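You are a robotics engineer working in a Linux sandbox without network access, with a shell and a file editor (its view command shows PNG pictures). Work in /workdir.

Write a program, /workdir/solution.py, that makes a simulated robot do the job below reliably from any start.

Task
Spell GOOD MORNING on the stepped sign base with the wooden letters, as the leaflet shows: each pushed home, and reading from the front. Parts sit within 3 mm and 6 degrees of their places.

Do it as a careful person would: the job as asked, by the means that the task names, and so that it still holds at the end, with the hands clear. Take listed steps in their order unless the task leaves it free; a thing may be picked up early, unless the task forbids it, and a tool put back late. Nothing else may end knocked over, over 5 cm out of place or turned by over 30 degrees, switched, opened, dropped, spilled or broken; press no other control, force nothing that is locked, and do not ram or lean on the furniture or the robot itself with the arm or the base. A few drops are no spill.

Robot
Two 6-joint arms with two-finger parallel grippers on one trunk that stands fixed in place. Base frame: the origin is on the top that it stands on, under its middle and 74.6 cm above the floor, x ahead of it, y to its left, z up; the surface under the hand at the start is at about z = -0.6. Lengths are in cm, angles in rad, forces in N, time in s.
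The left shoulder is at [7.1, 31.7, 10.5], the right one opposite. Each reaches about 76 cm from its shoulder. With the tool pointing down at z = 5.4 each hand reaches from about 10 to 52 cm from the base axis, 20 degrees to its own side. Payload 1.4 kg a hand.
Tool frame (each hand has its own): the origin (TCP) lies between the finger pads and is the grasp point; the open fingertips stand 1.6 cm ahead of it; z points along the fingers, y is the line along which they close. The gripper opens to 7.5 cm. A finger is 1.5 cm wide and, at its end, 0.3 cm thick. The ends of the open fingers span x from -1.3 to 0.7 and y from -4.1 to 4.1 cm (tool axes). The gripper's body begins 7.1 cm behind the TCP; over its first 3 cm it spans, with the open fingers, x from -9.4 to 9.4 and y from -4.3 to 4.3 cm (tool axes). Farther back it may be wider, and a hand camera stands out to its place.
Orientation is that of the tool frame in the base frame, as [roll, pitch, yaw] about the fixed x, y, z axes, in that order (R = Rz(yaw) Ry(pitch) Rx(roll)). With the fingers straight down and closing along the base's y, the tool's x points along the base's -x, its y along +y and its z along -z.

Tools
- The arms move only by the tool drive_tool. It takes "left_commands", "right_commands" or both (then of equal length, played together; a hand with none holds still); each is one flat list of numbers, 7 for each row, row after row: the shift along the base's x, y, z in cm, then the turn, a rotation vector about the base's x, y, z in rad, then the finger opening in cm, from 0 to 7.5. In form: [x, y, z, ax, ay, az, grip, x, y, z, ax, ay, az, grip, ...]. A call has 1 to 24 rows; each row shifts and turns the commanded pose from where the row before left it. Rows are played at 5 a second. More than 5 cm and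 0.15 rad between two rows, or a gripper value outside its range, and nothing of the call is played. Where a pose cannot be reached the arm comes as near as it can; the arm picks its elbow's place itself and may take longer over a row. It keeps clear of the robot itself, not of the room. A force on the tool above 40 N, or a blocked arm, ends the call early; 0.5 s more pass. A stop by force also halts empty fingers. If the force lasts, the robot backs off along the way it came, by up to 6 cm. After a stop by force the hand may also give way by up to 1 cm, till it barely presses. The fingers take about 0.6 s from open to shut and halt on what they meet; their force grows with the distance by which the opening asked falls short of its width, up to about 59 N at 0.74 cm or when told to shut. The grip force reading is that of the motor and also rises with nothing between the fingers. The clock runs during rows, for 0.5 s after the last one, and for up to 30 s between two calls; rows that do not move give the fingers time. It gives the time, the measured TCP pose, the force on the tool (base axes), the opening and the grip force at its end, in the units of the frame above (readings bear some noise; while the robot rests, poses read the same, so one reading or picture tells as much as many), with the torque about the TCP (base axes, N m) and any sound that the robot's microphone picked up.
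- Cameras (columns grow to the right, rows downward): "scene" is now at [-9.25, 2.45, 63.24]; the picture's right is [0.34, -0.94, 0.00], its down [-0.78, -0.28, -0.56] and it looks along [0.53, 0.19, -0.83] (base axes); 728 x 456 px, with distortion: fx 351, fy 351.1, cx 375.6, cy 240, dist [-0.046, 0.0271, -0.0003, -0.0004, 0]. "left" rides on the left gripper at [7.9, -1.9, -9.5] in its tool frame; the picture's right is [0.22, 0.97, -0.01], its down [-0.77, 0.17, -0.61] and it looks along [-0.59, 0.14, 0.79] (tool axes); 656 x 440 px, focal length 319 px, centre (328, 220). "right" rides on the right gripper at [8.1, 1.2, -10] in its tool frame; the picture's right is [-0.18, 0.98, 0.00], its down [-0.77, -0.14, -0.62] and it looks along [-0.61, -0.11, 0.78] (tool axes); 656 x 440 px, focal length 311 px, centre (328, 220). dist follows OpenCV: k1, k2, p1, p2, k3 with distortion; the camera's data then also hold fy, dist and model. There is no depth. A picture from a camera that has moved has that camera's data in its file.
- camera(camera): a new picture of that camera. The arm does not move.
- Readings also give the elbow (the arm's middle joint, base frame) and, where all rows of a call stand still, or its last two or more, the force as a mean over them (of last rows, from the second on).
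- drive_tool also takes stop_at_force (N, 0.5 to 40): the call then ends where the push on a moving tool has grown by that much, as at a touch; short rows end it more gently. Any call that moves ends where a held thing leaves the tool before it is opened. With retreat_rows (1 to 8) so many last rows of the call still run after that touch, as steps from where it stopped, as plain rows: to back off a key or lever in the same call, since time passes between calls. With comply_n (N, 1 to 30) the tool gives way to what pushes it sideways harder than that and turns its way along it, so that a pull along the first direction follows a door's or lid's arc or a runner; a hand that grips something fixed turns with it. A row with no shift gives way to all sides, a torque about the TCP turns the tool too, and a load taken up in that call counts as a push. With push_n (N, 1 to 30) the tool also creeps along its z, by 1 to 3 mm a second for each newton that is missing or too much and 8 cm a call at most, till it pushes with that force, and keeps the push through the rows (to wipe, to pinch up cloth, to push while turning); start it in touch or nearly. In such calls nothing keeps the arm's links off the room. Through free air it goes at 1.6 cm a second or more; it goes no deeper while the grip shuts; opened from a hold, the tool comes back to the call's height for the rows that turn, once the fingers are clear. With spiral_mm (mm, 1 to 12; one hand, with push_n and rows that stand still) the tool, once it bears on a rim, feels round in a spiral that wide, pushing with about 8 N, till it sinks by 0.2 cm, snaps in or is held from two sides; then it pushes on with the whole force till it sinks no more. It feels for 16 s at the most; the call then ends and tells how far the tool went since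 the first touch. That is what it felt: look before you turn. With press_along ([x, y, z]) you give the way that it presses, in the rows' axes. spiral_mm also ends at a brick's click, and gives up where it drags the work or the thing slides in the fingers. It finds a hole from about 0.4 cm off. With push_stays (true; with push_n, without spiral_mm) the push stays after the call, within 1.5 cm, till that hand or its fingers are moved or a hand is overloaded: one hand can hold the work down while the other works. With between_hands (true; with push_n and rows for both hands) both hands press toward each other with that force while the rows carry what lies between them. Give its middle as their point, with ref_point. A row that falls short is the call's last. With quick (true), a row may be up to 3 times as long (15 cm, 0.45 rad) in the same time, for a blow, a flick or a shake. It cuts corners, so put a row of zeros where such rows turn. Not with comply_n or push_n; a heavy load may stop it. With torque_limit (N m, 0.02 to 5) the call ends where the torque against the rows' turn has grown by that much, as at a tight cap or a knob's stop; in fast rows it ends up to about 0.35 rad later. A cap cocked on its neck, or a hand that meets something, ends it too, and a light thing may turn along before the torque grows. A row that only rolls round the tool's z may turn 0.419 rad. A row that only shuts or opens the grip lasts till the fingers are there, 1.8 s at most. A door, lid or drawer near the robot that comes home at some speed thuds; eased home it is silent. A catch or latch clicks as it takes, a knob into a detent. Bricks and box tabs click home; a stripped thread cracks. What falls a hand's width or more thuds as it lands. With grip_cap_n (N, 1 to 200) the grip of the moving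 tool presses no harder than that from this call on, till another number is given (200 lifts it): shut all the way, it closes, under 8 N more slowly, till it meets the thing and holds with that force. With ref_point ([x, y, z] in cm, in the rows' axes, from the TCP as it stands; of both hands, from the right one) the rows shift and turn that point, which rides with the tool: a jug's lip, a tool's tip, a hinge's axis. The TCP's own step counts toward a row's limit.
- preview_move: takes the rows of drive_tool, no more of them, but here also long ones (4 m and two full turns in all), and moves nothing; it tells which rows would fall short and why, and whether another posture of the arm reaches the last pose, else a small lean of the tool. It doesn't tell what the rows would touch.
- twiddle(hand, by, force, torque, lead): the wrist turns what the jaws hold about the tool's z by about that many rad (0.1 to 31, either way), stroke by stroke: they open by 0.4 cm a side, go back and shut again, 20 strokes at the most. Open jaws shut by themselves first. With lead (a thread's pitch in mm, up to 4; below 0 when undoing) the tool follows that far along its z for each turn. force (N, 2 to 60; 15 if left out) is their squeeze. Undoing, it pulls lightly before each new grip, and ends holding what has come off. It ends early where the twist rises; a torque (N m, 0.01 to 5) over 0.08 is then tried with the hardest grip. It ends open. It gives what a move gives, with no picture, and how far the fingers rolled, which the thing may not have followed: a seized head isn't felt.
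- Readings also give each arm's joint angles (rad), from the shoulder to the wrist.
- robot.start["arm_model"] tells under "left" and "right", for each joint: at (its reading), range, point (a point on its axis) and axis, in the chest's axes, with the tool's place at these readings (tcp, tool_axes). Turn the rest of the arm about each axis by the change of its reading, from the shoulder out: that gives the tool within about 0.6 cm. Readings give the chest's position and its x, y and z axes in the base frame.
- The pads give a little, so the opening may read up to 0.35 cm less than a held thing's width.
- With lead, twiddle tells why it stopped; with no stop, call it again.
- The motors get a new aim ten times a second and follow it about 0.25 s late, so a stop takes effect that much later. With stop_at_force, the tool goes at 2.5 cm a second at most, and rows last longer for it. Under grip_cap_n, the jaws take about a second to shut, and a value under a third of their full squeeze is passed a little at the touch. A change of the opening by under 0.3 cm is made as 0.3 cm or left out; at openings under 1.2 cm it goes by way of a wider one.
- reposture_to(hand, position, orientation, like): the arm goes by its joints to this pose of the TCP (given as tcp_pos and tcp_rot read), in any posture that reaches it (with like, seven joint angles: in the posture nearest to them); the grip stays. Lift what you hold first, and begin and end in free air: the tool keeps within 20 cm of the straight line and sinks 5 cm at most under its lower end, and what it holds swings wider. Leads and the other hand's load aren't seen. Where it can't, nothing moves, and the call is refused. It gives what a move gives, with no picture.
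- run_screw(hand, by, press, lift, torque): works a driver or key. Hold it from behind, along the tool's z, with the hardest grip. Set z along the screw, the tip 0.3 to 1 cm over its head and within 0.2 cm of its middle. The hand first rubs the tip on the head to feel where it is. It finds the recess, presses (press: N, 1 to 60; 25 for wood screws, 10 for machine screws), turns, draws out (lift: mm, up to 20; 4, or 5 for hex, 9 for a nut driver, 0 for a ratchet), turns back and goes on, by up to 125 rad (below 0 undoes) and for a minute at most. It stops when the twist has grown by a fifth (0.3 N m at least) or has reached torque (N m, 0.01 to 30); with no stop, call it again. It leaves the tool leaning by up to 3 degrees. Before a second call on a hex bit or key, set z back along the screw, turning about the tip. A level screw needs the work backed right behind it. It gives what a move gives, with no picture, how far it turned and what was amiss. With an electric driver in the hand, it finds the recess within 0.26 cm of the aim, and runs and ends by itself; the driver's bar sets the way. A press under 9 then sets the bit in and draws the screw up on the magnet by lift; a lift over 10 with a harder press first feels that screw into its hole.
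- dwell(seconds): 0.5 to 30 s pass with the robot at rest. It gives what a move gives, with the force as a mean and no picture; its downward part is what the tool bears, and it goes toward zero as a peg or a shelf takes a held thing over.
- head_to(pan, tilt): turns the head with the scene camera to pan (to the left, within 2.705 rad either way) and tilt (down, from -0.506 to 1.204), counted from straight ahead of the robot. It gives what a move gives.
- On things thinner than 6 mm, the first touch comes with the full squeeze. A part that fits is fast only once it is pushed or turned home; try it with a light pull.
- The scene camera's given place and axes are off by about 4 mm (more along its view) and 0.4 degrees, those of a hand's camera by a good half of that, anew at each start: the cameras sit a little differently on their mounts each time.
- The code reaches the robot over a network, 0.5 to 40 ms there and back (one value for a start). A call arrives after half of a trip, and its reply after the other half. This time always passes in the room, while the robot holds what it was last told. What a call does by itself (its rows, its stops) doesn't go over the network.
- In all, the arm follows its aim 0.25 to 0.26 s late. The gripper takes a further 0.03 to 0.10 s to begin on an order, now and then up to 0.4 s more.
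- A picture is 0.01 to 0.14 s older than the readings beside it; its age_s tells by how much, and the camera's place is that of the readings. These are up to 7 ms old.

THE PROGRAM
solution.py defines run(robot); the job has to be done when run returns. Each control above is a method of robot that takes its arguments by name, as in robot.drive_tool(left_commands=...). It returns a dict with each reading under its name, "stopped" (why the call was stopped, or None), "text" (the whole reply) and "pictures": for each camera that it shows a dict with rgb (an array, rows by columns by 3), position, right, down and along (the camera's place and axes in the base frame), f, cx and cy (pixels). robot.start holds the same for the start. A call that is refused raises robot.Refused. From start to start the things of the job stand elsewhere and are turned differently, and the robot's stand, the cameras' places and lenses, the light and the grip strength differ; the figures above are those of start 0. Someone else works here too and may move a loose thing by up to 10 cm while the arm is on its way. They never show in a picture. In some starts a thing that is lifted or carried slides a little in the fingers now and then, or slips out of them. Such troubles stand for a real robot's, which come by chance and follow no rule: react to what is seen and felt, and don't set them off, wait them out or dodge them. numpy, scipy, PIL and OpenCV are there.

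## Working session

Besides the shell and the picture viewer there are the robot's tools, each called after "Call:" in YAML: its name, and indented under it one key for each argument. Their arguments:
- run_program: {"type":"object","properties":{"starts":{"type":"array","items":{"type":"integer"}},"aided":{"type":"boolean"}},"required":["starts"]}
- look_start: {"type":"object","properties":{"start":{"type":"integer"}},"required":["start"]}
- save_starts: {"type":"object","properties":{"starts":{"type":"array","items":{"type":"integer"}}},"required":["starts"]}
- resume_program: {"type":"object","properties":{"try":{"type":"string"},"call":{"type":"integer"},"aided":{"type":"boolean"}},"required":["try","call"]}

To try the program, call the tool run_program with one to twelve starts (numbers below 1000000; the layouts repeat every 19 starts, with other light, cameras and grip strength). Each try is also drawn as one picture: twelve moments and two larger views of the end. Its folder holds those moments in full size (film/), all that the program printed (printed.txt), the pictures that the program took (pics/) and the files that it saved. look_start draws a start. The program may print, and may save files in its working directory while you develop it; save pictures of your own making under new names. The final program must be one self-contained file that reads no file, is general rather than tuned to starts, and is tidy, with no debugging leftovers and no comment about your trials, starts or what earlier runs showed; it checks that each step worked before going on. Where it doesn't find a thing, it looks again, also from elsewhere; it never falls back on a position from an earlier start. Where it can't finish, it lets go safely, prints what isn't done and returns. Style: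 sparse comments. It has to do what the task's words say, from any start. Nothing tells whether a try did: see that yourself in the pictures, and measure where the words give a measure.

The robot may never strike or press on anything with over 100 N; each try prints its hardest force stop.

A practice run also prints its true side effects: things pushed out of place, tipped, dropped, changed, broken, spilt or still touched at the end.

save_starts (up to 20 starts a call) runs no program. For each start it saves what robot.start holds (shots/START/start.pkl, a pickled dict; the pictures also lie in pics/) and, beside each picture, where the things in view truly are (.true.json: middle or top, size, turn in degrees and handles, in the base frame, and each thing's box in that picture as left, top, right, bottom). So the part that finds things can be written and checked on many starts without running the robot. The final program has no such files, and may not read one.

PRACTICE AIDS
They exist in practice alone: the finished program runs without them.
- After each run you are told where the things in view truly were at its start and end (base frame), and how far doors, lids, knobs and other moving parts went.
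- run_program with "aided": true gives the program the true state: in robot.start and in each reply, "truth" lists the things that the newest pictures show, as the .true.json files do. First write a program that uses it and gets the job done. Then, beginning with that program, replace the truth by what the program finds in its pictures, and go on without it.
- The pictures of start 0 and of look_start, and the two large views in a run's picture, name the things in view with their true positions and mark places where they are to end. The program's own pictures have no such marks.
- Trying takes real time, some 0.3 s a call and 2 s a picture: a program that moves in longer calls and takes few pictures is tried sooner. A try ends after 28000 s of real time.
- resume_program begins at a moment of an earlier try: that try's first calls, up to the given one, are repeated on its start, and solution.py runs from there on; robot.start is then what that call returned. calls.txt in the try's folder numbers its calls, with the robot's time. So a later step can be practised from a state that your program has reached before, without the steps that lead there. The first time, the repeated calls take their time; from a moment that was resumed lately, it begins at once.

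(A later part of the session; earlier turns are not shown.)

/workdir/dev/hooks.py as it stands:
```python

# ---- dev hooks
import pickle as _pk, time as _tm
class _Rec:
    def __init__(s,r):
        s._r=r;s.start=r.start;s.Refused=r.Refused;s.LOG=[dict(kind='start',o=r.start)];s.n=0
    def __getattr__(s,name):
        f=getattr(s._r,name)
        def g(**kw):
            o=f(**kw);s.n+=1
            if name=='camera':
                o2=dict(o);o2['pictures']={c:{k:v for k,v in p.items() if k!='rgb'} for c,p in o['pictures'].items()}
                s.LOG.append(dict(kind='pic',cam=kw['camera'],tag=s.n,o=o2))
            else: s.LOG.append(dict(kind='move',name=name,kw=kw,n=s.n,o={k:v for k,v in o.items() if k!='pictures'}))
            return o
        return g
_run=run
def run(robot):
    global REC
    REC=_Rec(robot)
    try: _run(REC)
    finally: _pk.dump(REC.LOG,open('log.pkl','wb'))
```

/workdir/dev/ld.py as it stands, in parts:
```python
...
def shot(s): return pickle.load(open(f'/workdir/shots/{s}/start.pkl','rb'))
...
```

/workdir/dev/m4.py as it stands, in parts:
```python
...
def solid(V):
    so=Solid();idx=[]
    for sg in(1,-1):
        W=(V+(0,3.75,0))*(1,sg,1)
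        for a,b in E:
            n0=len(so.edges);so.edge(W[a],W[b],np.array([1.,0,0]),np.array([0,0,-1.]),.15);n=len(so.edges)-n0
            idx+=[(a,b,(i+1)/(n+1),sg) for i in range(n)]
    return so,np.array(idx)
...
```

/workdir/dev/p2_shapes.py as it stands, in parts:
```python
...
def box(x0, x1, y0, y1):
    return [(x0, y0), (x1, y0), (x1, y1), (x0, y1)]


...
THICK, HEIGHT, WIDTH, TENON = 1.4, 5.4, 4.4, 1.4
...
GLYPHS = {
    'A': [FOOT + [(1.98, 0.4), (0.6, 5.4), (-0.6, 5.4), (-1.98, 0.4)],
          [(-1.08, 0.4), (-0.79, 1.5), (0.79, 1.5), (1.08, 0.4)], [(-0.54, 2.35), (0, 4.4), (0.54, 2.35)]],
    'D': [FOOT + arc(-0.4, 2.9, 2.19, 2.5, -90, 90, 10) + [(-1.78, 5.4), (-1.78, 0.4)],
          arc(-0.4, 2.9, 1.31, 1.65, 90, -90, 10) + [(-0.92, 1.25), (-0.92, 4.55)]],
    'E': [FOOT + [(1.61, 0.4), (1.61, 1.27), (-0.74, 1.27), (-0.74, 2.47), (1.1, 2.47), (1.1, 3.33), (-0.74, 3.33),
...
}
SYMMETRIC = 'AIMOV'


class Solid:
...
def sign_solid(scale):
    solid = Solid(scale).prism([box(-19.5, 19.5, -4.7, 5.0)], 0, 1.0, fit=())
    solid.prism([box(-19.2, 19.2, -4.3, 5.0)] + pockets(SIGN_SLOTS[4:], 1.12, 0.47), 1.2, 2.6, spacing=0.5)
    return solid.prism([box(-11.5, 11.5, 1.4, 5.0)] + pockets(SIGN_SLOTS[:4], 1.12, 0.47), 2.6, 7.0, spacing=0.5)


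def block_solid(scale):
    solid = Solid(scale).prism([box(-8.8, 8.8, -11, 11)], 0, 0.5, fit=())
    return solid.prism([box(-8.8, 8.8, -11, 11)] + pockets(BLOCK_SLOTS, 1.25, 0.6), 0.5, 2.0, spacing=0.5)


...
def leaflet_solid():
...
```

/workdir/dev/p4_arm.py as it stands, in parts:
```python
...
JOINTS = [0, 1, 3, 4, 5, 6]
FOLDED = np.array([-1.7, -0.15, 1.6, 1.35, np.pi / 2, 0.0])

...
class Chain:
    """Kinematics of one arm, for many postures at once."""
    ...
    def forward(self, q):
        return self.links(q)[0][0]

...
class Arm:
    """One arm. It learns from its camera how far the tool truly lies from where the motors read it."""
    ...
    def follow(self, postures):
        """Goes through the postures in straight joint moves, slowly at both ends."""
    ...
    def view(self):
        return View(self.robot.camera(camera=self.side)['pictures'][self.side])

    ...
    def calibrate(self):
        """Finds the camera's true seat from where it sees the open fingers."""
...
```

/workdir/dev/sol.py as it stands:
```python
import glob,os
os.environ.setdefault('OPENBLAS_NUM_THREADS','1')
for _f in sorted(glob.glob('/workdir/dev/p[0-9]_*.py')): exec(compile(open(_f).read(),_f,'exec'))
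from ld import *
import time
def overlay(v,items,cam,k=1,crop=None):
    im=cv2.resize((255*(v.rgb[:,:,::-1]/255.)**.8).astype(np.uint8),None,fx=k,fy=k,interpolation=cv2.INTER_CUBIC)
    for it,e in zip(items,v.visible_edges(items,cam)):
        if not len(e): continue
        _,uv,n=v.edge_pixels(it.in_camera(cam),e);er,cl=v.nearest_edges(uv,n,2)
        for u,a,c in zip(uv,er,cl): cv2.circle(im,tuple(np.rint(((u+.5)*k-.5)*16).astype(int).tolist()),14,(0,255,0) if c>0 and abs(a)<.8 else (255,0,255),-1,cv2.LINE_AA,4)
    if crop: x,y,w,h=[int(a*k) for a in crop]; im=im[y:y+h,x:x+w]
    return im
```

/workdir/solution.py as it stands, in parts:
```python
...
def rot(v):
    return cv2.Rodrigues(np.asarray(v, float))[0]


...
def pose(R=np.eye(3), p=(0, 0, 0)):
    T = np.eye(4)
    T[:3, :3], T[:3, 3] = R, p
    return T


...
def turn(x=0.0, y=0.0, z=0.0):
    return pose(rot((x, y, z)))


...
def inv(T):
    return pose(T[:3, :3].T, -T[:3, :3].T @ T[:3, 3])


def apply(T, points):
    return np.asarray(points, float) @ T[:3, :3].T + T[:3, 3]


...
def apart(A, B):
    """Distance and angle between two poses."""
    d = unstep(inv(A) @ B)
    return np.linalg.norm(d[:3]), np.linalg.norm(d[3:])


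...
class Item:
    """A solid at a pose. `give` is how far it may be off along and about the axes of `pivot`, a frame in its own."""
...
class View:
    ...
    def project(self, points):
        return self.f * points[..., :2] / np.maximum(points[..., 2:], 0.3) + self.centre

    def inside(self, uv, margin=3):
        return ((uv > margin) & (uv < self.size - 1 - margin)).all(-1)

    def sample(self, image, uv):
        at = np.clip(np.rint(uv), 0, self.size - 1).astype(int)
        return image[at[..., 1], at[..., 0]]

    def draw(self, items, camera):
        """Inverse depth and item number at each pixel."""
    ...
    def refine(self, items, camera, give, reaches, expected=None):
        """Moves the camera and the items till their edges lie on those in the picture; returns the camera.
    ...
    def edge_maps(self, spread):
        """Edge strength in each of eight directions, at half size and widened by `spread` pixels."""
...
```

View /workdir/tmp/a.png

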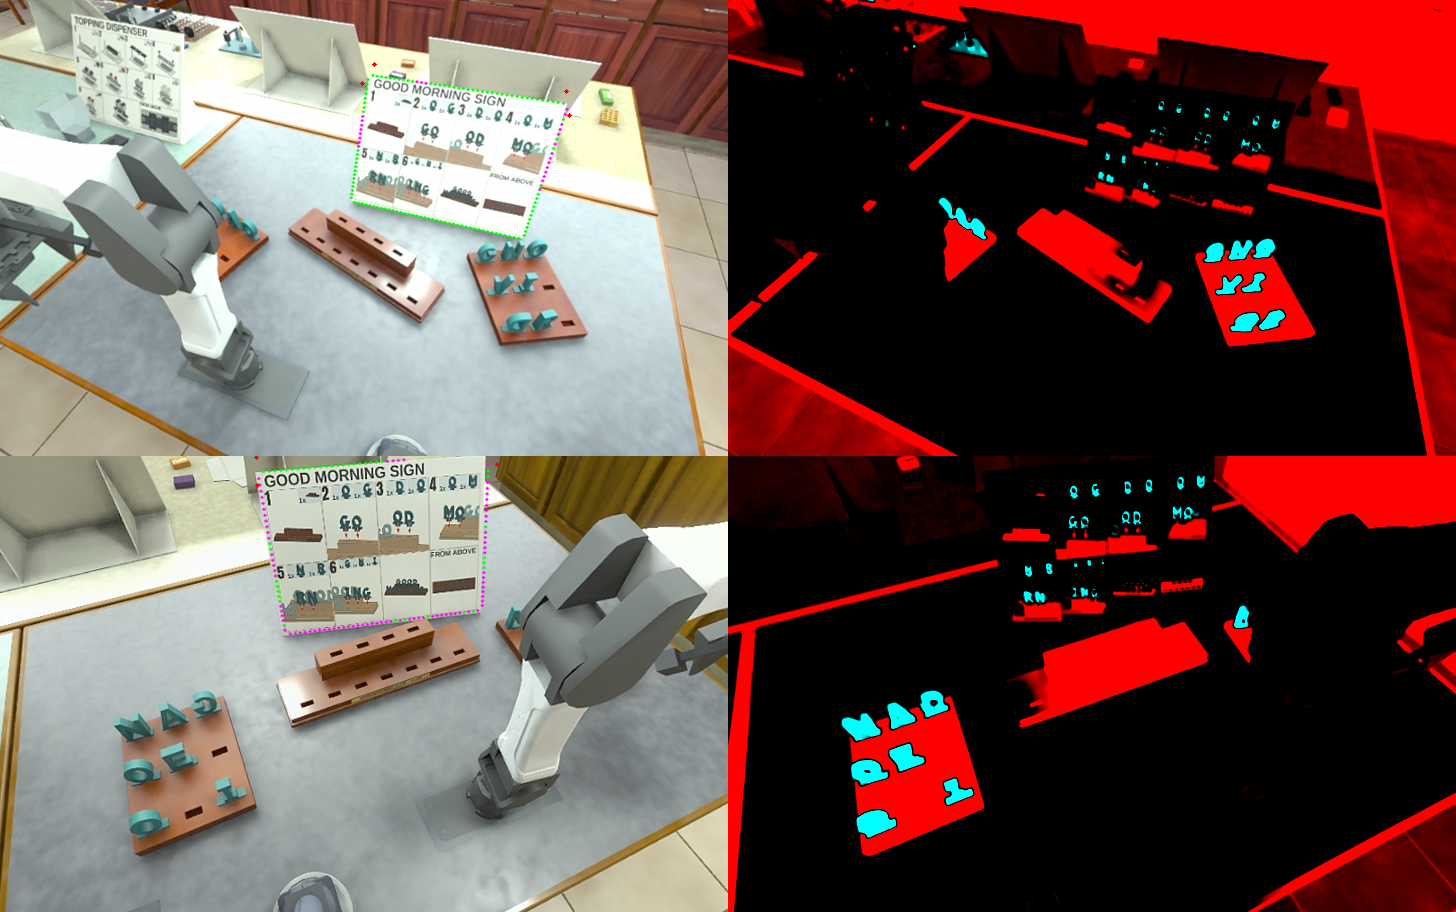

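```bash
cd /workdir/dev; python3 - <<'EOF'
s=open('p4_arm.py').read()
s=s.replace("FOLDED = np.array([-1.7, -0.15, 1.6, 1.35, np.pi / 2, 0.0])","FOLDED = np.array([0.0, -0.15, 1.6, 1.35, np.pi / 2, 0.0])\nPARKED = np.array([-2.0, 0.45, 0.95, 1.45, np.pi / 2, 0.0])")
open('p4_arm.py','w').write(s)
EOF
cat > e3.py <<'EOF'
def run(robot):
    A=[Arm(robot,s) for s in('left','right')]
    for a in A:
        a.follow([np.r_[a.q[0],FOLDED[1:]],np.r_[-1.5,FOLDED[1:]],PARKED]);m=a.mount;print(a.calibrate(),a.read[:3,3])
    robot.camera(camera='scene')
EOF
cat p[1-4]_*.py e3.py hooks.py > ../solution.py; python3 -c "
from sol import *
print(Chain(shot(0),'left').forward(PARKED).round(2))"
cat > p5_survey.py <<'EOF'
# ---------------------------------------------------------------- finding the things

def grid(x0, x1, y0, y1, z, pitch):
    return np.array([(x, y, z) for x in np.arange(x0, x1 + 0.01, pitch) for y in np.arange(y0, y1 + 0.01, pitch)])


def border(x0, x1, y0, y1, z, pitch):
    corners = np.c_[box(x0, x1, y0, y1), np.full(4, z)]
    return np.vstack([np.linspace(a, b, int(np.linalg.norm(b - a) / pitch), endpoint=False)
                      for a, b in zip(corners, np.roll(corners, 1, 0))])


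def search_table(view, solid, places, yaws, marks, count):
    """The likeliest poses of a solid that stands on the table, each fitted to the picture.

    `marks` lists (image, points of the solid, weight): what the picture should show at those points.
    """
    maps = np.array(view.edge_maps(5))
    edges = solid.edges[np.abs(solid.edges[:, 5]) < 0.95]
    edges = edges[::len(edges) // 90 + 1]
    to_camera, found = inv(view.camera), []
    origins = apply(to_camera, places)[:, None].astype(np.float32)
    for yaw in yaws if len(places) else ():
        R = (to_camera[:3, :3] @ rot((0, 0, yaw))).T
        uv = view.project(origins + edges[:, :3] @ R)
        along = view.project(origins + (edges[:, :3] + edges[:, 3:6]) @ R) - uv
        bins = np.rint(np.arctan2(along[..., 1], along[..., 0]) * 8 / np.pi + 4).astype(int) % 8
        at = (np.clip(uv + 1, 0, view.size - 1) / 2).astype(int)
        score = (maps[bins, at[..., 1], at[..., 0]] * view.inside(uv)).mean(1)
        for image, points, weight in marks:
            uv = view.project(origins + points @ R)
            score += weight * np.where(view.inside(uv), view.sample(image, uv), 0.5).mean(1)
        found += [(score[i], yaw, places[i]) for i in np.argsort(-score)[:40]]
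    chosen = []
    for score, yaw, place in sorted(found, key=lambda f: -f[0]):
        if len(chosen) < count and sum(np.linalg.norm(place - other) < 9 for _, _, other in chosen) < 4:
            chosen.append((score, yaw, place))
    fits = []
    for score, yaw, place in chosen:
        item = Item(solid, pose(rot((0, 0, yaw)), place), (3, 3, 3, 0.004, 0.004, 0.1))
        view.refine([item], view.camera, np.zeros((6, 6)), (6, 5, 4, 3, 2, 2, 1.5, 1.5))
        fits.append((score + 2 * item.match, item))
    return [item for _, item in sorted(fits, key=lambda fit: -fit[0])]


def wooden_places(view, table):
    places = grid(8, 68, -85, 85, table, 1.0)
    uv = view.project(apply(inv(view.camera), places + (0, 0, 2.5)))
    return places[view.inside(uv) & (view.sample(cv2.blur(view.wood + view.teal, (45, 45)), uv) > 0.2)]


def find_sign(view, scale, table):
    marks = [(view.wood + view.teal, grid(-18, 18, -3.5, 4.5, 2.6, 2) * scale, 0.6),
             (view.wood, border(-21, 21, -6.5, 6.5, 0, 2) * scale, -0.6)]
    return search_table(view, sign_solid(scale), wooden_places(view, table), np.radians(np.arange(-180, 180, 4)),
                        marks, 8)[:1]


def find_blocks(view, scale, table, sign):
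    places = wooden_places(view, table)
    places = places[(np.abs(apply(inv(sign), places)[:, :2]) > (25, 11)).any(1)]
    marks = [(view.wood + view.teal, grid(-8, 8, -10, 10, 2, 2) * scale, 1.2),
             (view.wood, border(-11, 11, -13, 13, 1, 2) * scale, -1.2)]
    blocks = []
    for item in search_table(view, block_solid(scale), places, np.radians(np.arange(-180, 0, 5)), marks, 12):
        if all(apart(item.T, other.T)[0] > 14 for other in blocks):
            blocks.append(item)
    return blocks[:2]


def find_leaflet(view, table):
    bright = np.clip(view.light / np.percentile(view.light, 97), 0, 1)
    edge = grid(-20, 20, -9.6, -9.6, 0, 2)
    marks = [(bright, edge + (0, 0.8, 1.5), 0.7), (bright, edge - (0, 1.5, 0), -0.7)]
    return search_table(view, leaflet_solid(), grid(42, 80, -50, 50, table, 1.0), np.radians(np.arange(-130, -49, 4)),
                        marks, 4)[:1]


def silhouette(view, solid, T, corner, size, fine=3):
    image = np.zeros((size[1] * fine, size[0] * fine), np.uint8)
    eye = inv(T)[:3, 3]
    for rings, normal in solid.faces:
        if normal @ (rings[0][0] - eye) < 0 and rings[0][:, 2].max() > 0:
            outlines = [((view.project(apply(T, r)) - corner + 0.5) * fine - 0.5) * 16 for r in rings]
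            cv2.fillPoly(image, [o.astype(np.int32) for o in outlines], 255, shift=4)
    return cv2.resize(image, tuple(map(int, size)), interpolation=cv2.INTER_AREA).astype(np.float32) / 255


def read_slots(view, camera, stand, slots, solids, covers=()):
    """For each slot that is in view, how badly each of SHAPES (the last is an empty slot) explains the picture."""
    corners = np.array(list(itertools.product((-2.4, 2.4), (-0.9, 0.9), (0, HEIGHT))))
    hidden = view.draw(covers, camera)[1] >= 0
    drawn, costs = {}, {}
    for number, slot in enumerate(slots):
        T = inv(camera) @ slot
        uv = view.project(apply(T, corners))
        lo, hi = uv.min(0).astype(int), uv.max(0).astype(int) + 2
        window = np.s_[lo[1]:hi[1], lo[0]:hi[0]]
        if view.inside(uv, 1).all() and hidden[window].mean() < 0.15:
            masks = [[silhouette(view, solids[name], T @ turn(z=yaw + np.pi * flipped), lo, hi - lo)
                      for yaw in (0, -0.09, 0.09)] for name, flipped in SHAPES[:-1]]
            drawn[number] = window, np.array(masks + [np.zeros_like(masks[0])])
    best = {}
    for number in list(drawn) * 3:
        window, masks = drawn[number]
        others = np.zeros_like(view.teal)
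        for other in set(best) - {number}:
            others[drawn[other][0]] += drawn[other][1][best[other]]
        wrong = ((np.minimum(masks + others[window], 1) - view.teal[window]) ** 2 * ~hidden[window]).sum((2, 3))
        best[number] = np.unravel_index(wrong.argmin(), wrong.shape)
        costs[number] = wrong.min(1) / masks[:-1].sum((2, 3)).mean()

    def letter(number, shape):
        name, flipped = SHAPES[shape]
        return Item(solids[name], slots[number] @ turn(z=np.pi * flipped), (0.08, 0.08, 0.03, 0, 0, 0.06))

    for number, cost in costs.items():
        if best[number][0] != EMPTY:
            nearby = [letter(n, shape) for n, (shape, _) in best.items()
                      if shape != EMPTY and 0 < apart(slots[n], slots[number])[0] < 11]
            misfit = np.full(len(SHAPES), 0.7)
            for shape in np.argsort(cost[:-1])[:4]:
                item = letter(number, shape)
                view.refine([item, stand, *nearby, *covers], camera, np.zeros((6, 6)), (3, 2, 1.5))
                misfit[shape] = 1 - item.match
            cost += 0.3 * misfit
    return costs


EOF
python3 - <<'EOF'
s=open('p2_shapes.py').read()
s=s.replace("SYMMETRIC = 'AIMOV'","""SYMMETRIC = 'AIMOV'
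SHAPES = [(name, flipped) for name in GLYPHS for flipped in range(1 if name in SYMMETRIC else 2)] + [(None, 0)]
EMPTY = len(SHAPES) - 1""")
open('p2_shapes.py','w').write(s)
EOF
```

```text
[[  0.4   -0.91  -0.12 -10.34]
 [ -0.87  -0.42   0.26  65.74]
 [ -0.29  -0.    -0.96  20.06]
 [  0.     0.     0.     1.  ]]
```

Call:
run_program:
  starts: [28,29,30,31,32,33,34,35,36,37]

```text
start 28: the program ran to its end; ended at 14 s after 7 calls; force stops 0; side effects: none; picture: runs/006_start28/film.png
truly, at the start (base frame, cm): wooden n letter middle [35.8, 19.0, 3.8], turned -94.0 degrees; wooden o letter middle [19.3, 18.2, 3.8], turned 94.0 degrees; wooden r letter middle [34.0, -59.0, 3.8], turned -93.0 degrees; wooden g letter middle [17.8, -52.4, 3.8], turned -93.0 degrees; wooden i letter middle [19.8, 6.9, 3.8], turned 93.0 degrees; wooden o letter middle [27.5, 18.6, 3.8], turned 86.0 degrees; wooden d letter middle [25.8, -58.5, 3.8], turned 94.0 degrees; wooden o letter middle [17.5, -58.0, 3.8], turned -97.0 degrees; wooden n letter middle [33.7, -64.6, 3.8], turned 94.0 degrees; wooden g letter middle [36.4, 7.7, 3.8], turned 93.0 degrees; stepped sign base middle [34.2, -23.6, 3.4], turned -89.0 degrees; leaflet middle [55.3, -31.2, 13.2], turned -102.0 degrees; wooden a letter middle [36.1, 13.3, 3.8], turned -87.0 degrees; wooden e letter middle [27.8, 12.9, 3.8], turned -87.0 degrees; letter block middle [27.8, 12.9, 0.9], turned -87.0 degrees; wooden v letter middle [26.1, -52.9, 3.8], turned -93.0 degrees
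truly, at the end (base frame, cm): wooden n letter middle [35.8, 19.0, 3.8], turned -94.0 degrees; wooden o letter middle [19.3, 18.2, 3.8], turned 94.0 degrees; wooden r letter middle [34.0, -59.0, 3.8], turned -93.0 degrees; wooden g letter middle [17.8, -52.4, 3.8], turned -93.0 degrees; wooden m letter middle [34.4, -53.3, 3.8], turned -100.0 degrees; wooden i letter middle [19.8, 6.9, 3.8], turned 93.0 degrees; wooden o letter middle [27.5, 18.6, 3.8], turned 86.0 degrees; wooden d letter middle [25.8, -58.5, 3.8], turned 94.0 degrees; wooden o letter middle [17.5, -58.0, 3.8], turned -97.0 degrees; wooden n letter middle [33.7, -64.6, 3.8], turned 94.0 degrees; wooden g letter middle [36.4, 7.7, 3.8], turned 93.0 degrees; letter block middle [25.8, -58.5, 0.9], turned -93.0 degrees; wooden v letter middle [26.1, -52.9, 3.8], turned -93.0 degrees
True [-10.15  65.57  20.15]
True [-10.34 -65.78  20.16]

start 29: the program ran to its end; ended at 14 s after 7 calls; force stops 0; side effects: none; picture: runs/006_start29/film.png
truly, at the start (base frame, cm): wooden n letter middle [27.5, 66.2, 3.3], turned -88.0 degrees; wooden o letter middle [31.2, -12.5, 3.2], turned -71.0 degrees; wooden r letter middle [21.4, -9.9, 3.3], turned -71.0 degrees; wooden g letter middle [13.4, -12.7, 3.2], turned -75.0 degrees; wooden m letter middle [27.4, -1.7, 3.3], turned -71.0 degrees; wooden i letter middle [19.2, 65.3, 3.3], turned 96.0 degrees; wooden o letter middle [37.1, 55.7, 3.2], turned -84.0 degrees; wooden d letter middle [11.5, -7.3, 3.3], turned 109.0 degrees; wooden o letter middle [35.9, 67.1, 3.2], turned 96.0 degrees; wooden n letter middle [20.4, 53.9, 3.3], turned -84.0 degrees; wooden g letter middle [29.3, -7.1, 3.2], turned -71.0 degrees;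 stepped sign base middle [35.7, 25.4, 2.8], turned -85.0 degrees; leaflet middle [58.5, 23.5, 12.6], turned -86.0 degrees; letter block middle [21.4, -9.9, 0.3], turned -71.0 degrees; wooden a letter middle [36.5, 61.4, 3.3], turned -84.0 degrees; wooden v letter middle [19.5, -4.5, 3.3], turned -71.0 degrees
truly, at the end (base frame, cm): wooden n letter middle [27.5, 66.2, 3.3], turned -88.0 degrees; wooden o letter middle [31.2, -12.5, 3.2], turned -71.0 degrees; wooden r letter middle [21.4, -9.9, 3.3], turned -71.0 degrees; wooden g letter middle [13.4, -12.7, 3.2], turned -75.0 degrees; wooden m letter middle [27.4, -1.7, 3.3], turned -71.0 degrees; wooden i letter middle [19.2, 65.3, 3.3], turned 96.0 degrees; wooden o letter middle [37.1, 55.7, 3.2], turned -84.0 degrees; wooden d letter middle [11.5, -7.3, 3.3], turned 109.0 degrees; wooden o letter middle [35.9, 67.1, 3.2], turned 96.0 degrees; wooden n letter middle [20.4, 53.9, 3.3], turned -84.0 degrees; wooden g letter middle [29.3, -7.1, 3.2], turned -71.0 degrees; wooden e letter middle [28.2, 60.5, 3.3], turned -84.0 degrees; letter block middle [28.2, 60.5, 0.3], turned -84.0 degrees
True [-10.3   65.77  20.22]
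True [-10.29 -65.79  20.07]

start 30: the program ran to its end; ended at 13 s after 7 calls; force stops 0; side effects: none; picture: runs/006_start30/film.png
truly, at the start (base frame, cm): wooden n letter middle [41.0, -23.0, 3.6], turned 83.0 degrees; wooden r letter middle [55.1, -36.0, 3.6], turned 75.0 degrees; wooden g letter middle [40.2, -28.3, 3.6], turned -97.0 degrees; wooden m letter middle [33.8, 43.2, 3.6], turned 81.0 degrees; wooden i letter middle [24.2, 33.8, 3.6], turned -101.0 degrees; wooden o letter middle [39.8, 31.2, 3.6], turned -91.0 degrees; wooden d letter middle [41.6, 41.9, 3.6], turned 79.0 degrees; wooden o letter middle [56.7, -25.3, 3.6], turned 90.0 degrees; wooden n letter middle [48.0, -29.5, 3.6], turned -98.0 degrees; wooden g letter middle [55.9, -30.6, 3.6], turned 82.0 degrees; wooden a letter middle [40.7, 36.5, 3.6], turned -99.0 degrees; wooden e letter middle [32.9, 37.8, 3.6], turned -99.0 degrees; letter block middle [32.9, 37.8, 0.8], turned -99.0 degrees; stepped sign base middle [38.3, 4.7, 3.1], turned -110.0 degrees; leaflet middle [64.6, 11.6, 13.1], turned -87.0 degrees; letter block middle [48.0, -29.5, 0.8], turned -98.0 degrees
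truly, at the end (base frame, cm): wooden n letter middle [41.0, -23.0, 3.6], turned 83.0 degrees; wooden o letter middle [25.9, 44.5, 3.6], turned 78.0 degrees; wooden r letter middle [55.1, -36.0, 3.6], turned 75.0 degrees; wooden g letter middle [40.2, -28.3, 3.6], turned -97.0 degrees; wooden m letter middle [33.8, 43.2, 3.6], turned 81.0 degrees; wooden i letter middle [24.2, 33.8, 3.6], turned -101.0 degrees; wooden o letter middle [39.8, 31.2, 3.6], turned -91.0 degrees; wooden d letter middle [41.6, 41.9, 3.6], turned 79.0 degrees; wooden o letter middle [56.7, -25.3, 3.6], turned 90.0 degrees; wooden n letter middle [48.0, -29.5, 3.6], turned -98.0 degrees; wooden g letter middle [55.9, -30.6, 3.6], turned 82.0 degrees
True [-10.31  65.68  20.31]
True [-10.23 -65.82  20.12]

start 31: the program ran to its end; ended at 13 s after 7 calls; force stops 0; side effects: none; picture: runs/006_start31/film.png
truly, at the start (base frame, cm): wooden n letter middle [41.6, 45.6, 2.9], turned -97.0 degrees; wooden o letter middle [49.8, 44.5, 2.9], turned 83.0 degrees; wooden r letter middle [46.4, -37.5, 2.9], turned 51.0 degrees; wooden g letter middle [37.0, -22.8, 2.9], turned -129.0 degrees; wooden m letter middle [42.9, -42.0, 2.9], turned 51.0 degrees; wooden i letter middle [33.5, -27.2, 2.9], turned -127.0 degrees; wooden o letter middle [48.4, 33.3, 2.9], turned 85.0 degrees; wooden d letter middle [40.0, -32.4, 2.9], turned -129.0 degrees; wooden o letter middle [32.0, 35.3, 2.9], turned 83.0 degrees; wooden n letter middle [33.4, 46.6, 2.9], turned -97.0 degrees; wooden g letter middle [50.0, -33.1, 2.9], turned -133.0 degrees; wooden v letter middle [43.5, -27.9, 2.9], turned -129.0 degrees; letter block middle [40.0, -32.4, 0.0], turned -129.0 degrees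; wooden e letter middle [40.9, 39.9, 2.9], turned -97.0 degrees; letter block middle [40.9, 39.9, 0.0], turned -97.0 degrees; wooden a letter middle [49.1, 38.9, 2.9], turned -97.0 degrees
truly, at the end (base frame, cm): wooden n letter middle [41.6, 45.6, 2.9], turned -97.0 degrees; wooden o letter middle [49.8, 44.5, 2.9], turned 83.0 degrees; wooden r letter middle [46.4, -37.5, 2.9], turned 51.0 degrees; wooden g letter middle [37.0, -22.8, 2.9], turned -129.0 degrees; wooden m letter middle [42.9, -42.0, 2.9], turned 51.0 degrees; wooden i letter middle [33.5, -27.2, 2.9], turned -127.0 degrees; wooden o letter middle [48.4, 33.3, 2.9], turned 85.0 degrees; wooden d letter middle [40.0, -32.4, 2.9], turned -129.0 degrees; wooden o letter middle [32.0, 35.3, 2.9], turned 83.0 degrees; wooden n letter middle [33.4, 46.6, 2.9], turned -97.0 degrees; wooden g letter middle [50.0, -33.1, 2.9], turned -133.0 degrees
True [-10.26  65.87  20.11]
True [-10.36 -65.59  20.23]

start 32: the program ran to its end; ended at 13 s after 7 calls; force stops 0; side effects: none; picture: runs/006_start32/film.png
truly, at the start (base frame, cm): wooden n letter middle [31.4, 20.8, 3.4], turned -110.0 degrees; wooden o letter middle [46.1, -61.1, 3.4], turned -97.0 degrees; wooden r letter middle [23.5, 23.7, 3.4], turned 70.0 degrees; wooden g letter middle [39.2, 18.0, 3.4], turned 65.0 degrees; wooden m letter middle [35.3, 7.3, 3.4], turned -110.0 degrees; wooden i letter middle [31.1, -47.5, 3.4], turned 82.0 degrees; wooden o letter middle [30.4, -53.2, 3.4], turned -100.0 degrees; wooden d letter middle [47.7, -49.8, 3.4], turned 75.0 degrees; wooden o letter middle [38.6, -54.3, 3.4], turned -102.0 degrees; wooden n letter middle [46.9, -55.5, 3.4], turned 83.0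 degrees; wooden g letter middle [19.6, 13.0, 3.4], turned -111.0 degrees; wooden a letter middle [37.2, 12.6, 3.4], turned -110.0 degrees; wooden e letter middle [29.4, 15.5, 3.4], turned -110.0 degrees; wooden v letter middle [39.4, -48.7, 3.4], turned -98.0 degrees; letter block middle [29.4, 15.5, 0.5], turned -110.0 degrees; letter block middle [38.6, -54.3, 0.5], turned -98.0 degrees
truly, at the end (base frame, cm): wooden n letter middle [31.4, 20.8, 3.4], turned -110.0 degrees; wooden o letter middle [46.1, -61.1, 3.4], turned -97.0 degrees; wooden r letter middle [23.5, 23.7, 3.4], turned 70.0 degrees; wooden g letter middle [39.2, 18.0, 3.4], turned 65.0 degrees; wooden m letter middle [35.3, 7.3, 3.4], turned -110.0 degrees; wooden i letter middle [31.1, -47.5, 3.4], turned 82.0 degrees; wooden o letter middle [30.4, -53.2, 3.4], turned -100.0 degrees; wooden d letter middle [47.7, -49.8, 3.4], turned 75.0 degrees; wooden o letter middle [38.6, -54.3, 3.4], turned -102.0 degrees; wooden n letter middle [46.9, -55.5, 3.4], turned 83.0 degrees; wooden g letter middle [19.6, 13.0, 3.4], turned -111.0 degrees
True [-10.19  65.72  20.19]
True [-10.17 -65.6   20.18]

start 33: the program ran to its end; ended at 13 s after 7 calls; force stops 0; side effects: none; picture: runs/006_start33/film.png
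truly, at the start (base frame, cm): wooden n letter middle [37.6, 19.3, 3.8], turned 101.0 degrees; wooden o letter middle [36.4, -48.4, 3.8], turned -92.0 degrees; wooden r letter middle [44.4, -54.5, 3.8], turned -92.0 degrees; wooden g letter middle [26.2, 27.4, 3.8], turned 108.0 degrees; wooden m letter middle [34.1, 30.0, 3.8], turned 108.0 degrees; wooden i letter middle [28.4, -42.4, 3.8], turned 87.0 degrees; wooden o letter middle [21.9, 14.1, 3.8], turned -72.0 degrees; wooden d letter middle [44.7, -48.8, 3.8], turned 87.0 degrees; wooden o letter middle [44.9, -43.2, 3.8], turned 87.0 degrees; wooden n letter middle [18.4, 24.8, 3.8], turned -72.0 degrees; wooden g letter middle [28.1, -48.1, 3.8], turned -93.0 degrees; wooden a letter middle [35.9, 24.6, 3.8], turned -72.0 degrees; wooden e letter middle [28.0, 22.0, 3.8], turned -72.0 degrees; letter block middle [28.0, 22.0, 0.9], turned -72.0 degrees; letter block middle [36.4, -48.4, 0.9], turned -93.0 degrees; wooden v letter middle [36.7, -42.8, 3.8], turned -93.0 degrees
truly, at the end (base frame, cm): wooden n letter middle [37.6, 19.3, 3.8], turned 101.0 degrees; wooden o letter middle [36.4, -48.4, 3.8], turned -92.0 degrees; wooden r letter middle [44.4, -54.5, 3.8], turned -92.0 degrees; wooden g letter middle [26.2, 27.4, 3.8], turned 108.0 degrees; wooden m letter middle [34.1, 30.0, 3.8], turned 108.0 degrees; wooden i letter middle [28.4, -42.4, 3.8], turned 87.0 degrees; wooden o letter middle [21.9, 14.1, 3.8], turned -72.0 degrees; wooden d letter middle [44.7, -48.8, 3.8], turned 87.0 degrees; wooden o letter middle [44.9, -43.2, 3.8], turned 87.0 degrees; wooden n letter middle [18.4, 24.8, 3.8], turned -72.0 degrees; wooden g letter middle [28.1, -48.1, 3.8], turned -93.0 degrees
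True [-10.15  65.66  20.2 ]
True [-10.26 -65.71  20.15]

start 34: the program ran to its end; ended at 14 s after 7 calls; force stops 0; side effects: none; picture: runs/006_start34/film.png
truly, at the start (base frame, cm): wooden n letter middle [31.4, -8.2, 3.6], turned 85.0 degrees; wooden o letter middle [14.8, -6.1, 3.6], turned -95.0 degrees; wooden r letter middle [30.1, -19.6, 3.6], turned 85.0 degrees; wooden m letter middle [30.8, -13.9, 3.6], turned -95.0 degrees; wooden i letter middle [17.1, 52.5, 3.6], turned -111.0 degrees; wooden o letter middle [14.1, -11.8, 3.6], turned 77.0 degrees; wooden d letter middle [28.9, 60.4, 3.6], turned 69.0 degrees; wooden o letter middle [21.0, 63.3, 3.6], turned 69.0 degrees; wooden n letter middle [33.0, 46.8, 3.6], turned -111.0 degrees; wooden g letter middle [22.4, -12.8, 3.6], turned 83.0 degrees; stepped sign base middle [35.7, 22.2, 3.1], turned -108.0 degrees; leaflet middle [58.9, 17.4, 12.9], turned -93.0 degrees; letter block middle [22.4, -12.8, 0.6], turned -97.0 degrees; wooden v letter middle [23.1, -7.2, 3.6], turned -97.0 degrees; wooden e letter middle [27.0, 55.0, 3.6], turned -110.0 degrees; letter block middle [27.0, 55.0, 0.6], turned -110.0 degrees
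truly, at the end (base frame, cm): wooden n letter middle [31.4, -8.2, 3.6], turned 85.0 degrees; wooden o letter middle [14.8, -6.1, 3.6], turned -95.0 degrees; wooden r letter middle [30.1, -19.6, 3.6], turned 85.0 degrees; wooden g letter middle [36.8, 57.6, 3.6], turned -103.0 degrees; wooden m letter middle [30.8, -13.9, 3.6], turned -95.0 degrees; wooden i letter middle [17.1, 52.5, 3.6], turned -111.0 degrees; wooden o letter middle [14.1, -11.8, 3.6], turned 77.0 degrees; wooden d letter middle [28.9, 60.4, 3.6], turned 69.0 degrees; wooden o letter middle [21.0, 63.3, 3.6], turned 69.0 degrees; wooden n letter middle [33.0, 46.8, 3.6], turned -111.0 degrees; wooden g letter middle [22.4, -12.8, 3.6], turned 83.0 degrees; wooden e letter middle [27.0, 55.0, 3.6], turned -110.0 degrees
True [-10.29  65.7   20.16]
True [-10.22 -65.81  20.2 ]

start 35: the program ran to its end; ended at 13 s after 7 calls; force stops 0; side effects: none; picture: runs/006_start35/film.png
truly, at the start (base frame, cm): wooden n letter middle [42.5, -14.4, 3.8], turned -98.0 degrees; wooden o letter middle [41.2, -25.8, 3.8], turned -98.0 degrees; wooden r letter middle [33.5, -19.1, 3.8], turned -98.0 degrees; wooden g letter middle [46.3, 49.4, 3.8], turned -77.0 degrees; wooden m letter middle [41.8, -20.1, 3.8], turned 82.0 degrees; wooden i letter middle [27.4, 57.0, 3.8], turned 104.0 degrees; wooden o letter middle [25.1, -18.2, 3.8], turned 85.0 degrees; wooden d letter middle [29.8, 45.8, 3.8], turned -76.0 degrees; wooden o letter middle [25.7, -12.5, 3.8], turned -96.0 degrees; wooden n letter middle [43.8, 60.6, 3.8], turned -77.0 degrees; wooden g letter middle [35.6, 58.8, 3.8], turned 107.0 degrees; letter block middle [33.5, -19.1, 0.9], turned -96.0 degrees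; wooden e letter middle [36.8, 53.2, 3.8], turned -77.0 degrees; letter block middle [36.8, 53.2, 0.9], turned -77.0 degrees; wooden v letter middle [34.1, -13.4, 3.8], turned -96.0 degrees; wooden a letter middle [45.0, 55.0, 3.8], turned -77.0 degrees
truly, at the end (base frame, cm): wooden n letter middle [42.5, -14.4, 3.8], turned -98.0 degrees; wooden o letter middle [41.2, -25.8, 3.8], turned -98.0 degrees; wooden r letter middle [33.5, -19.1, 3.8], turned -98.0 degrees; wooden g letter middle [46.3, 49.4, 3.8], turned -77.0 degrees; wooden m letter middle [41.8, -20.1, 3.8], turned 82.0 degrees; wooden i letter middle [27.4, 57.0, 3.8], turned 104.0 degrees; wooden o letter middle [25.1, -18.2, 3.8], turned 85.0 degrees; wooden d letter middle [29.8, 45.8, 3.8], turned -76.0 degrees; wooden o letter middle [25.7, -12.5, 3.8], turned -96.0 degrees; wooden n letter middle [43.8, 60.6, 3.8], turned -77.0 degrees; wooden g letter middle [35.6, 58.8, 3.8], turned 107.0 degrees
True [-10.25  65.75  20.15]
True [-10.29 -65.65  20.27]

start 36: the program ran to its end; ended at 13 s after 7 calls; force stops 0; side effects: none; picture: runs/006_start36/film.png
truly, at the start (base frame, cm): wooden n letter middle [19.0, -8.7, 2.9], turned -94.0 degrees; wooden o letter middle [30.9, 42.0, 2.9], turned 90.0 degrees; wooden r letter middle [35.0, -15.7, 2.9], turned 85.0 degrees; wooden g letter middle [35.5, -10.1, 2.9], turned -94.0 degrees; wooden m letter middle [18.5, -14.3, 2.9], turned -102.0 degrees; wooden i letter middle [47.5, 53.4, 2.9], turned -90.0 degrees; wooden o letter middle [30.9, 53.3, 2.9], turned -90.0 degrees; wooden d letter middle [26.8, -15.0, 2.9], turned 82.0 degrees; wooden o letter middle [47.6, 42.1, 2.9], turned 90.0 degrees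; wooden n letter middle [39.2, 53.4, 2.9], turned -90.0 degrees; wooden g letter middle [34.6, -21.4, 2.9], turned 85.0 degrees; wooden e letter middle [39.2, 47.7, 2.9], turned -90.0 degrees; letter block middle [39.2, 47.7, 0.0], turned -90.0 degrees; letter block middle [26.8, -15.0, 0.0], turned -95.0 degrees; wooden v letter middle [27.2, -9.4, 2.9], turned -95.0 degrees; wooden a letter middle [47.5, 47.8, 2.9], turned -90.0 degrees
truly, at the end (base frame, cm): wooden n letter middle [19.0, -8.7, 2.9], turned -94.0 degrees; wooden o letter middle [30.9, 42.0, 2.9], turned 90.0 degrees; wooden r letter middle [35.0, -15.7, 2.9], turned 85.0 degrees; wooden g letter middle [35.5, -10.1, 2.9], turned -94.0 degrees; wooden m letter middle [18.5, -14.3, 2.9], turned -102.0 degrees; wooden i letter middle [47.5, 53.4, 2.9], turned -90.0 degrees; wooden o letter middle [30.9, 53.3, 2.9], turned -90.0 degrees; wooden d letter middle [26.8, -15.0, 2.9], turned 82.0 degrees; wooden o letter middle [47.6, 42.1, 2.9], turned 90.0 degrees; wooden n letter middle [39.2, 53.4, 2.9], turned -90.0 degrees; wooden g letter middle [34.6, -21.4, 2.9], turned 85.0 degrees
True [-10.28  65.74  20.15]
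True [-10.37 -65.89  20.16]

start 37: the program ran to its end; ended at 14 s after 7 calls; force stops 0; side effects: none; picture: runs/006_start37/film.png
truly, at the start (base frame, cm): wooden n letter middle [39.5, -17.4, 3.0], turned 119.0 degrees; wooden o letter middle [36.9, -12.7, 3.0], turned 119.0 degrees; wooden r letter middle [34.7, 45.4, 3.0], turned 67.0 degrees; wooden g letter middle [34.3, -8.0, 3.0], turned 119.0 degrees; wooden i letter middle [30.7, 58.0, 3.0], turned 71.0 degrees; wooden o letter middle [23.1, -20.4, 3.0], turned 114.0 degrees; wooden d letter middle [23.2, 60.5, 3.0], turned -103.0 degrees; wooden o letter middle [20.5, -15.7, 3.0], turned -61.0 degrees; wooden n letter middle [19.8, 50.3, 3.0], turned 79.0 degrees; wooden g letter middle [30.0, -16.6, 3.0], turned -61.0 degrees; stepped sign base middle [36.9, 16.2, 2.6], turned -99.0 degrees; letter block middle [30.0, -16.6, 0.3], turned -61.0 degrees; wooden v letter middle [27.4, -11.9, 3.0], turned -61.0 degrees; leaflet middle [61.9, 15.0, 12.6], turned -91.0 degrees; wooden e letter middle [29.0, 52.9, 3.0], turned -109.0 degrees; letter block middle [29.0, 52.9, 0.3], turned -109.0 degrees
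truly, at the end (base frame, cm): wooden n letter middle [39.5, -17.4, 3.0], turned 119.0 degrees; wooden o letter middle [36.9, -12.7, 3.0], turned 119.0 degrees; wooden r letter middle [34.7, 45.4, 3.0], turned 67.0 degrees; wooden g letter middle [34.3, -8.0, 3.0], turned 119.0 degrees; wooden m letter middle [38.1, 55.5, 3.0], turned 66.0 degrees; wooden i letter middle [30.7, 58.0, 3.0], turned 71.0 degrees; wooden o letter middle [23.1, -20.4, 3.0], turned 114.0 degrees; wooden d letter middle [23.2, 60.5, 3.0], turned -103.0 degrees; wooden o letter middle [20.5, -15.7, 3.0], turned -61.0 degrees; wooden n letter middle [19.8, 50.3, 3.0], turned 79.0 degrees; wooden g letter middle [30.0, -16.6, 3.0], turned -61.0 degrees; wooden e letter middle [29.0, 52.9, 3.0], turned -109.0 degrees; letter block middle [29.0, 52.9, 0.3], turned -109.0 degrees
True [-10.27  65.61  20.14]
True [-10.29 -65.74  20.14]
```

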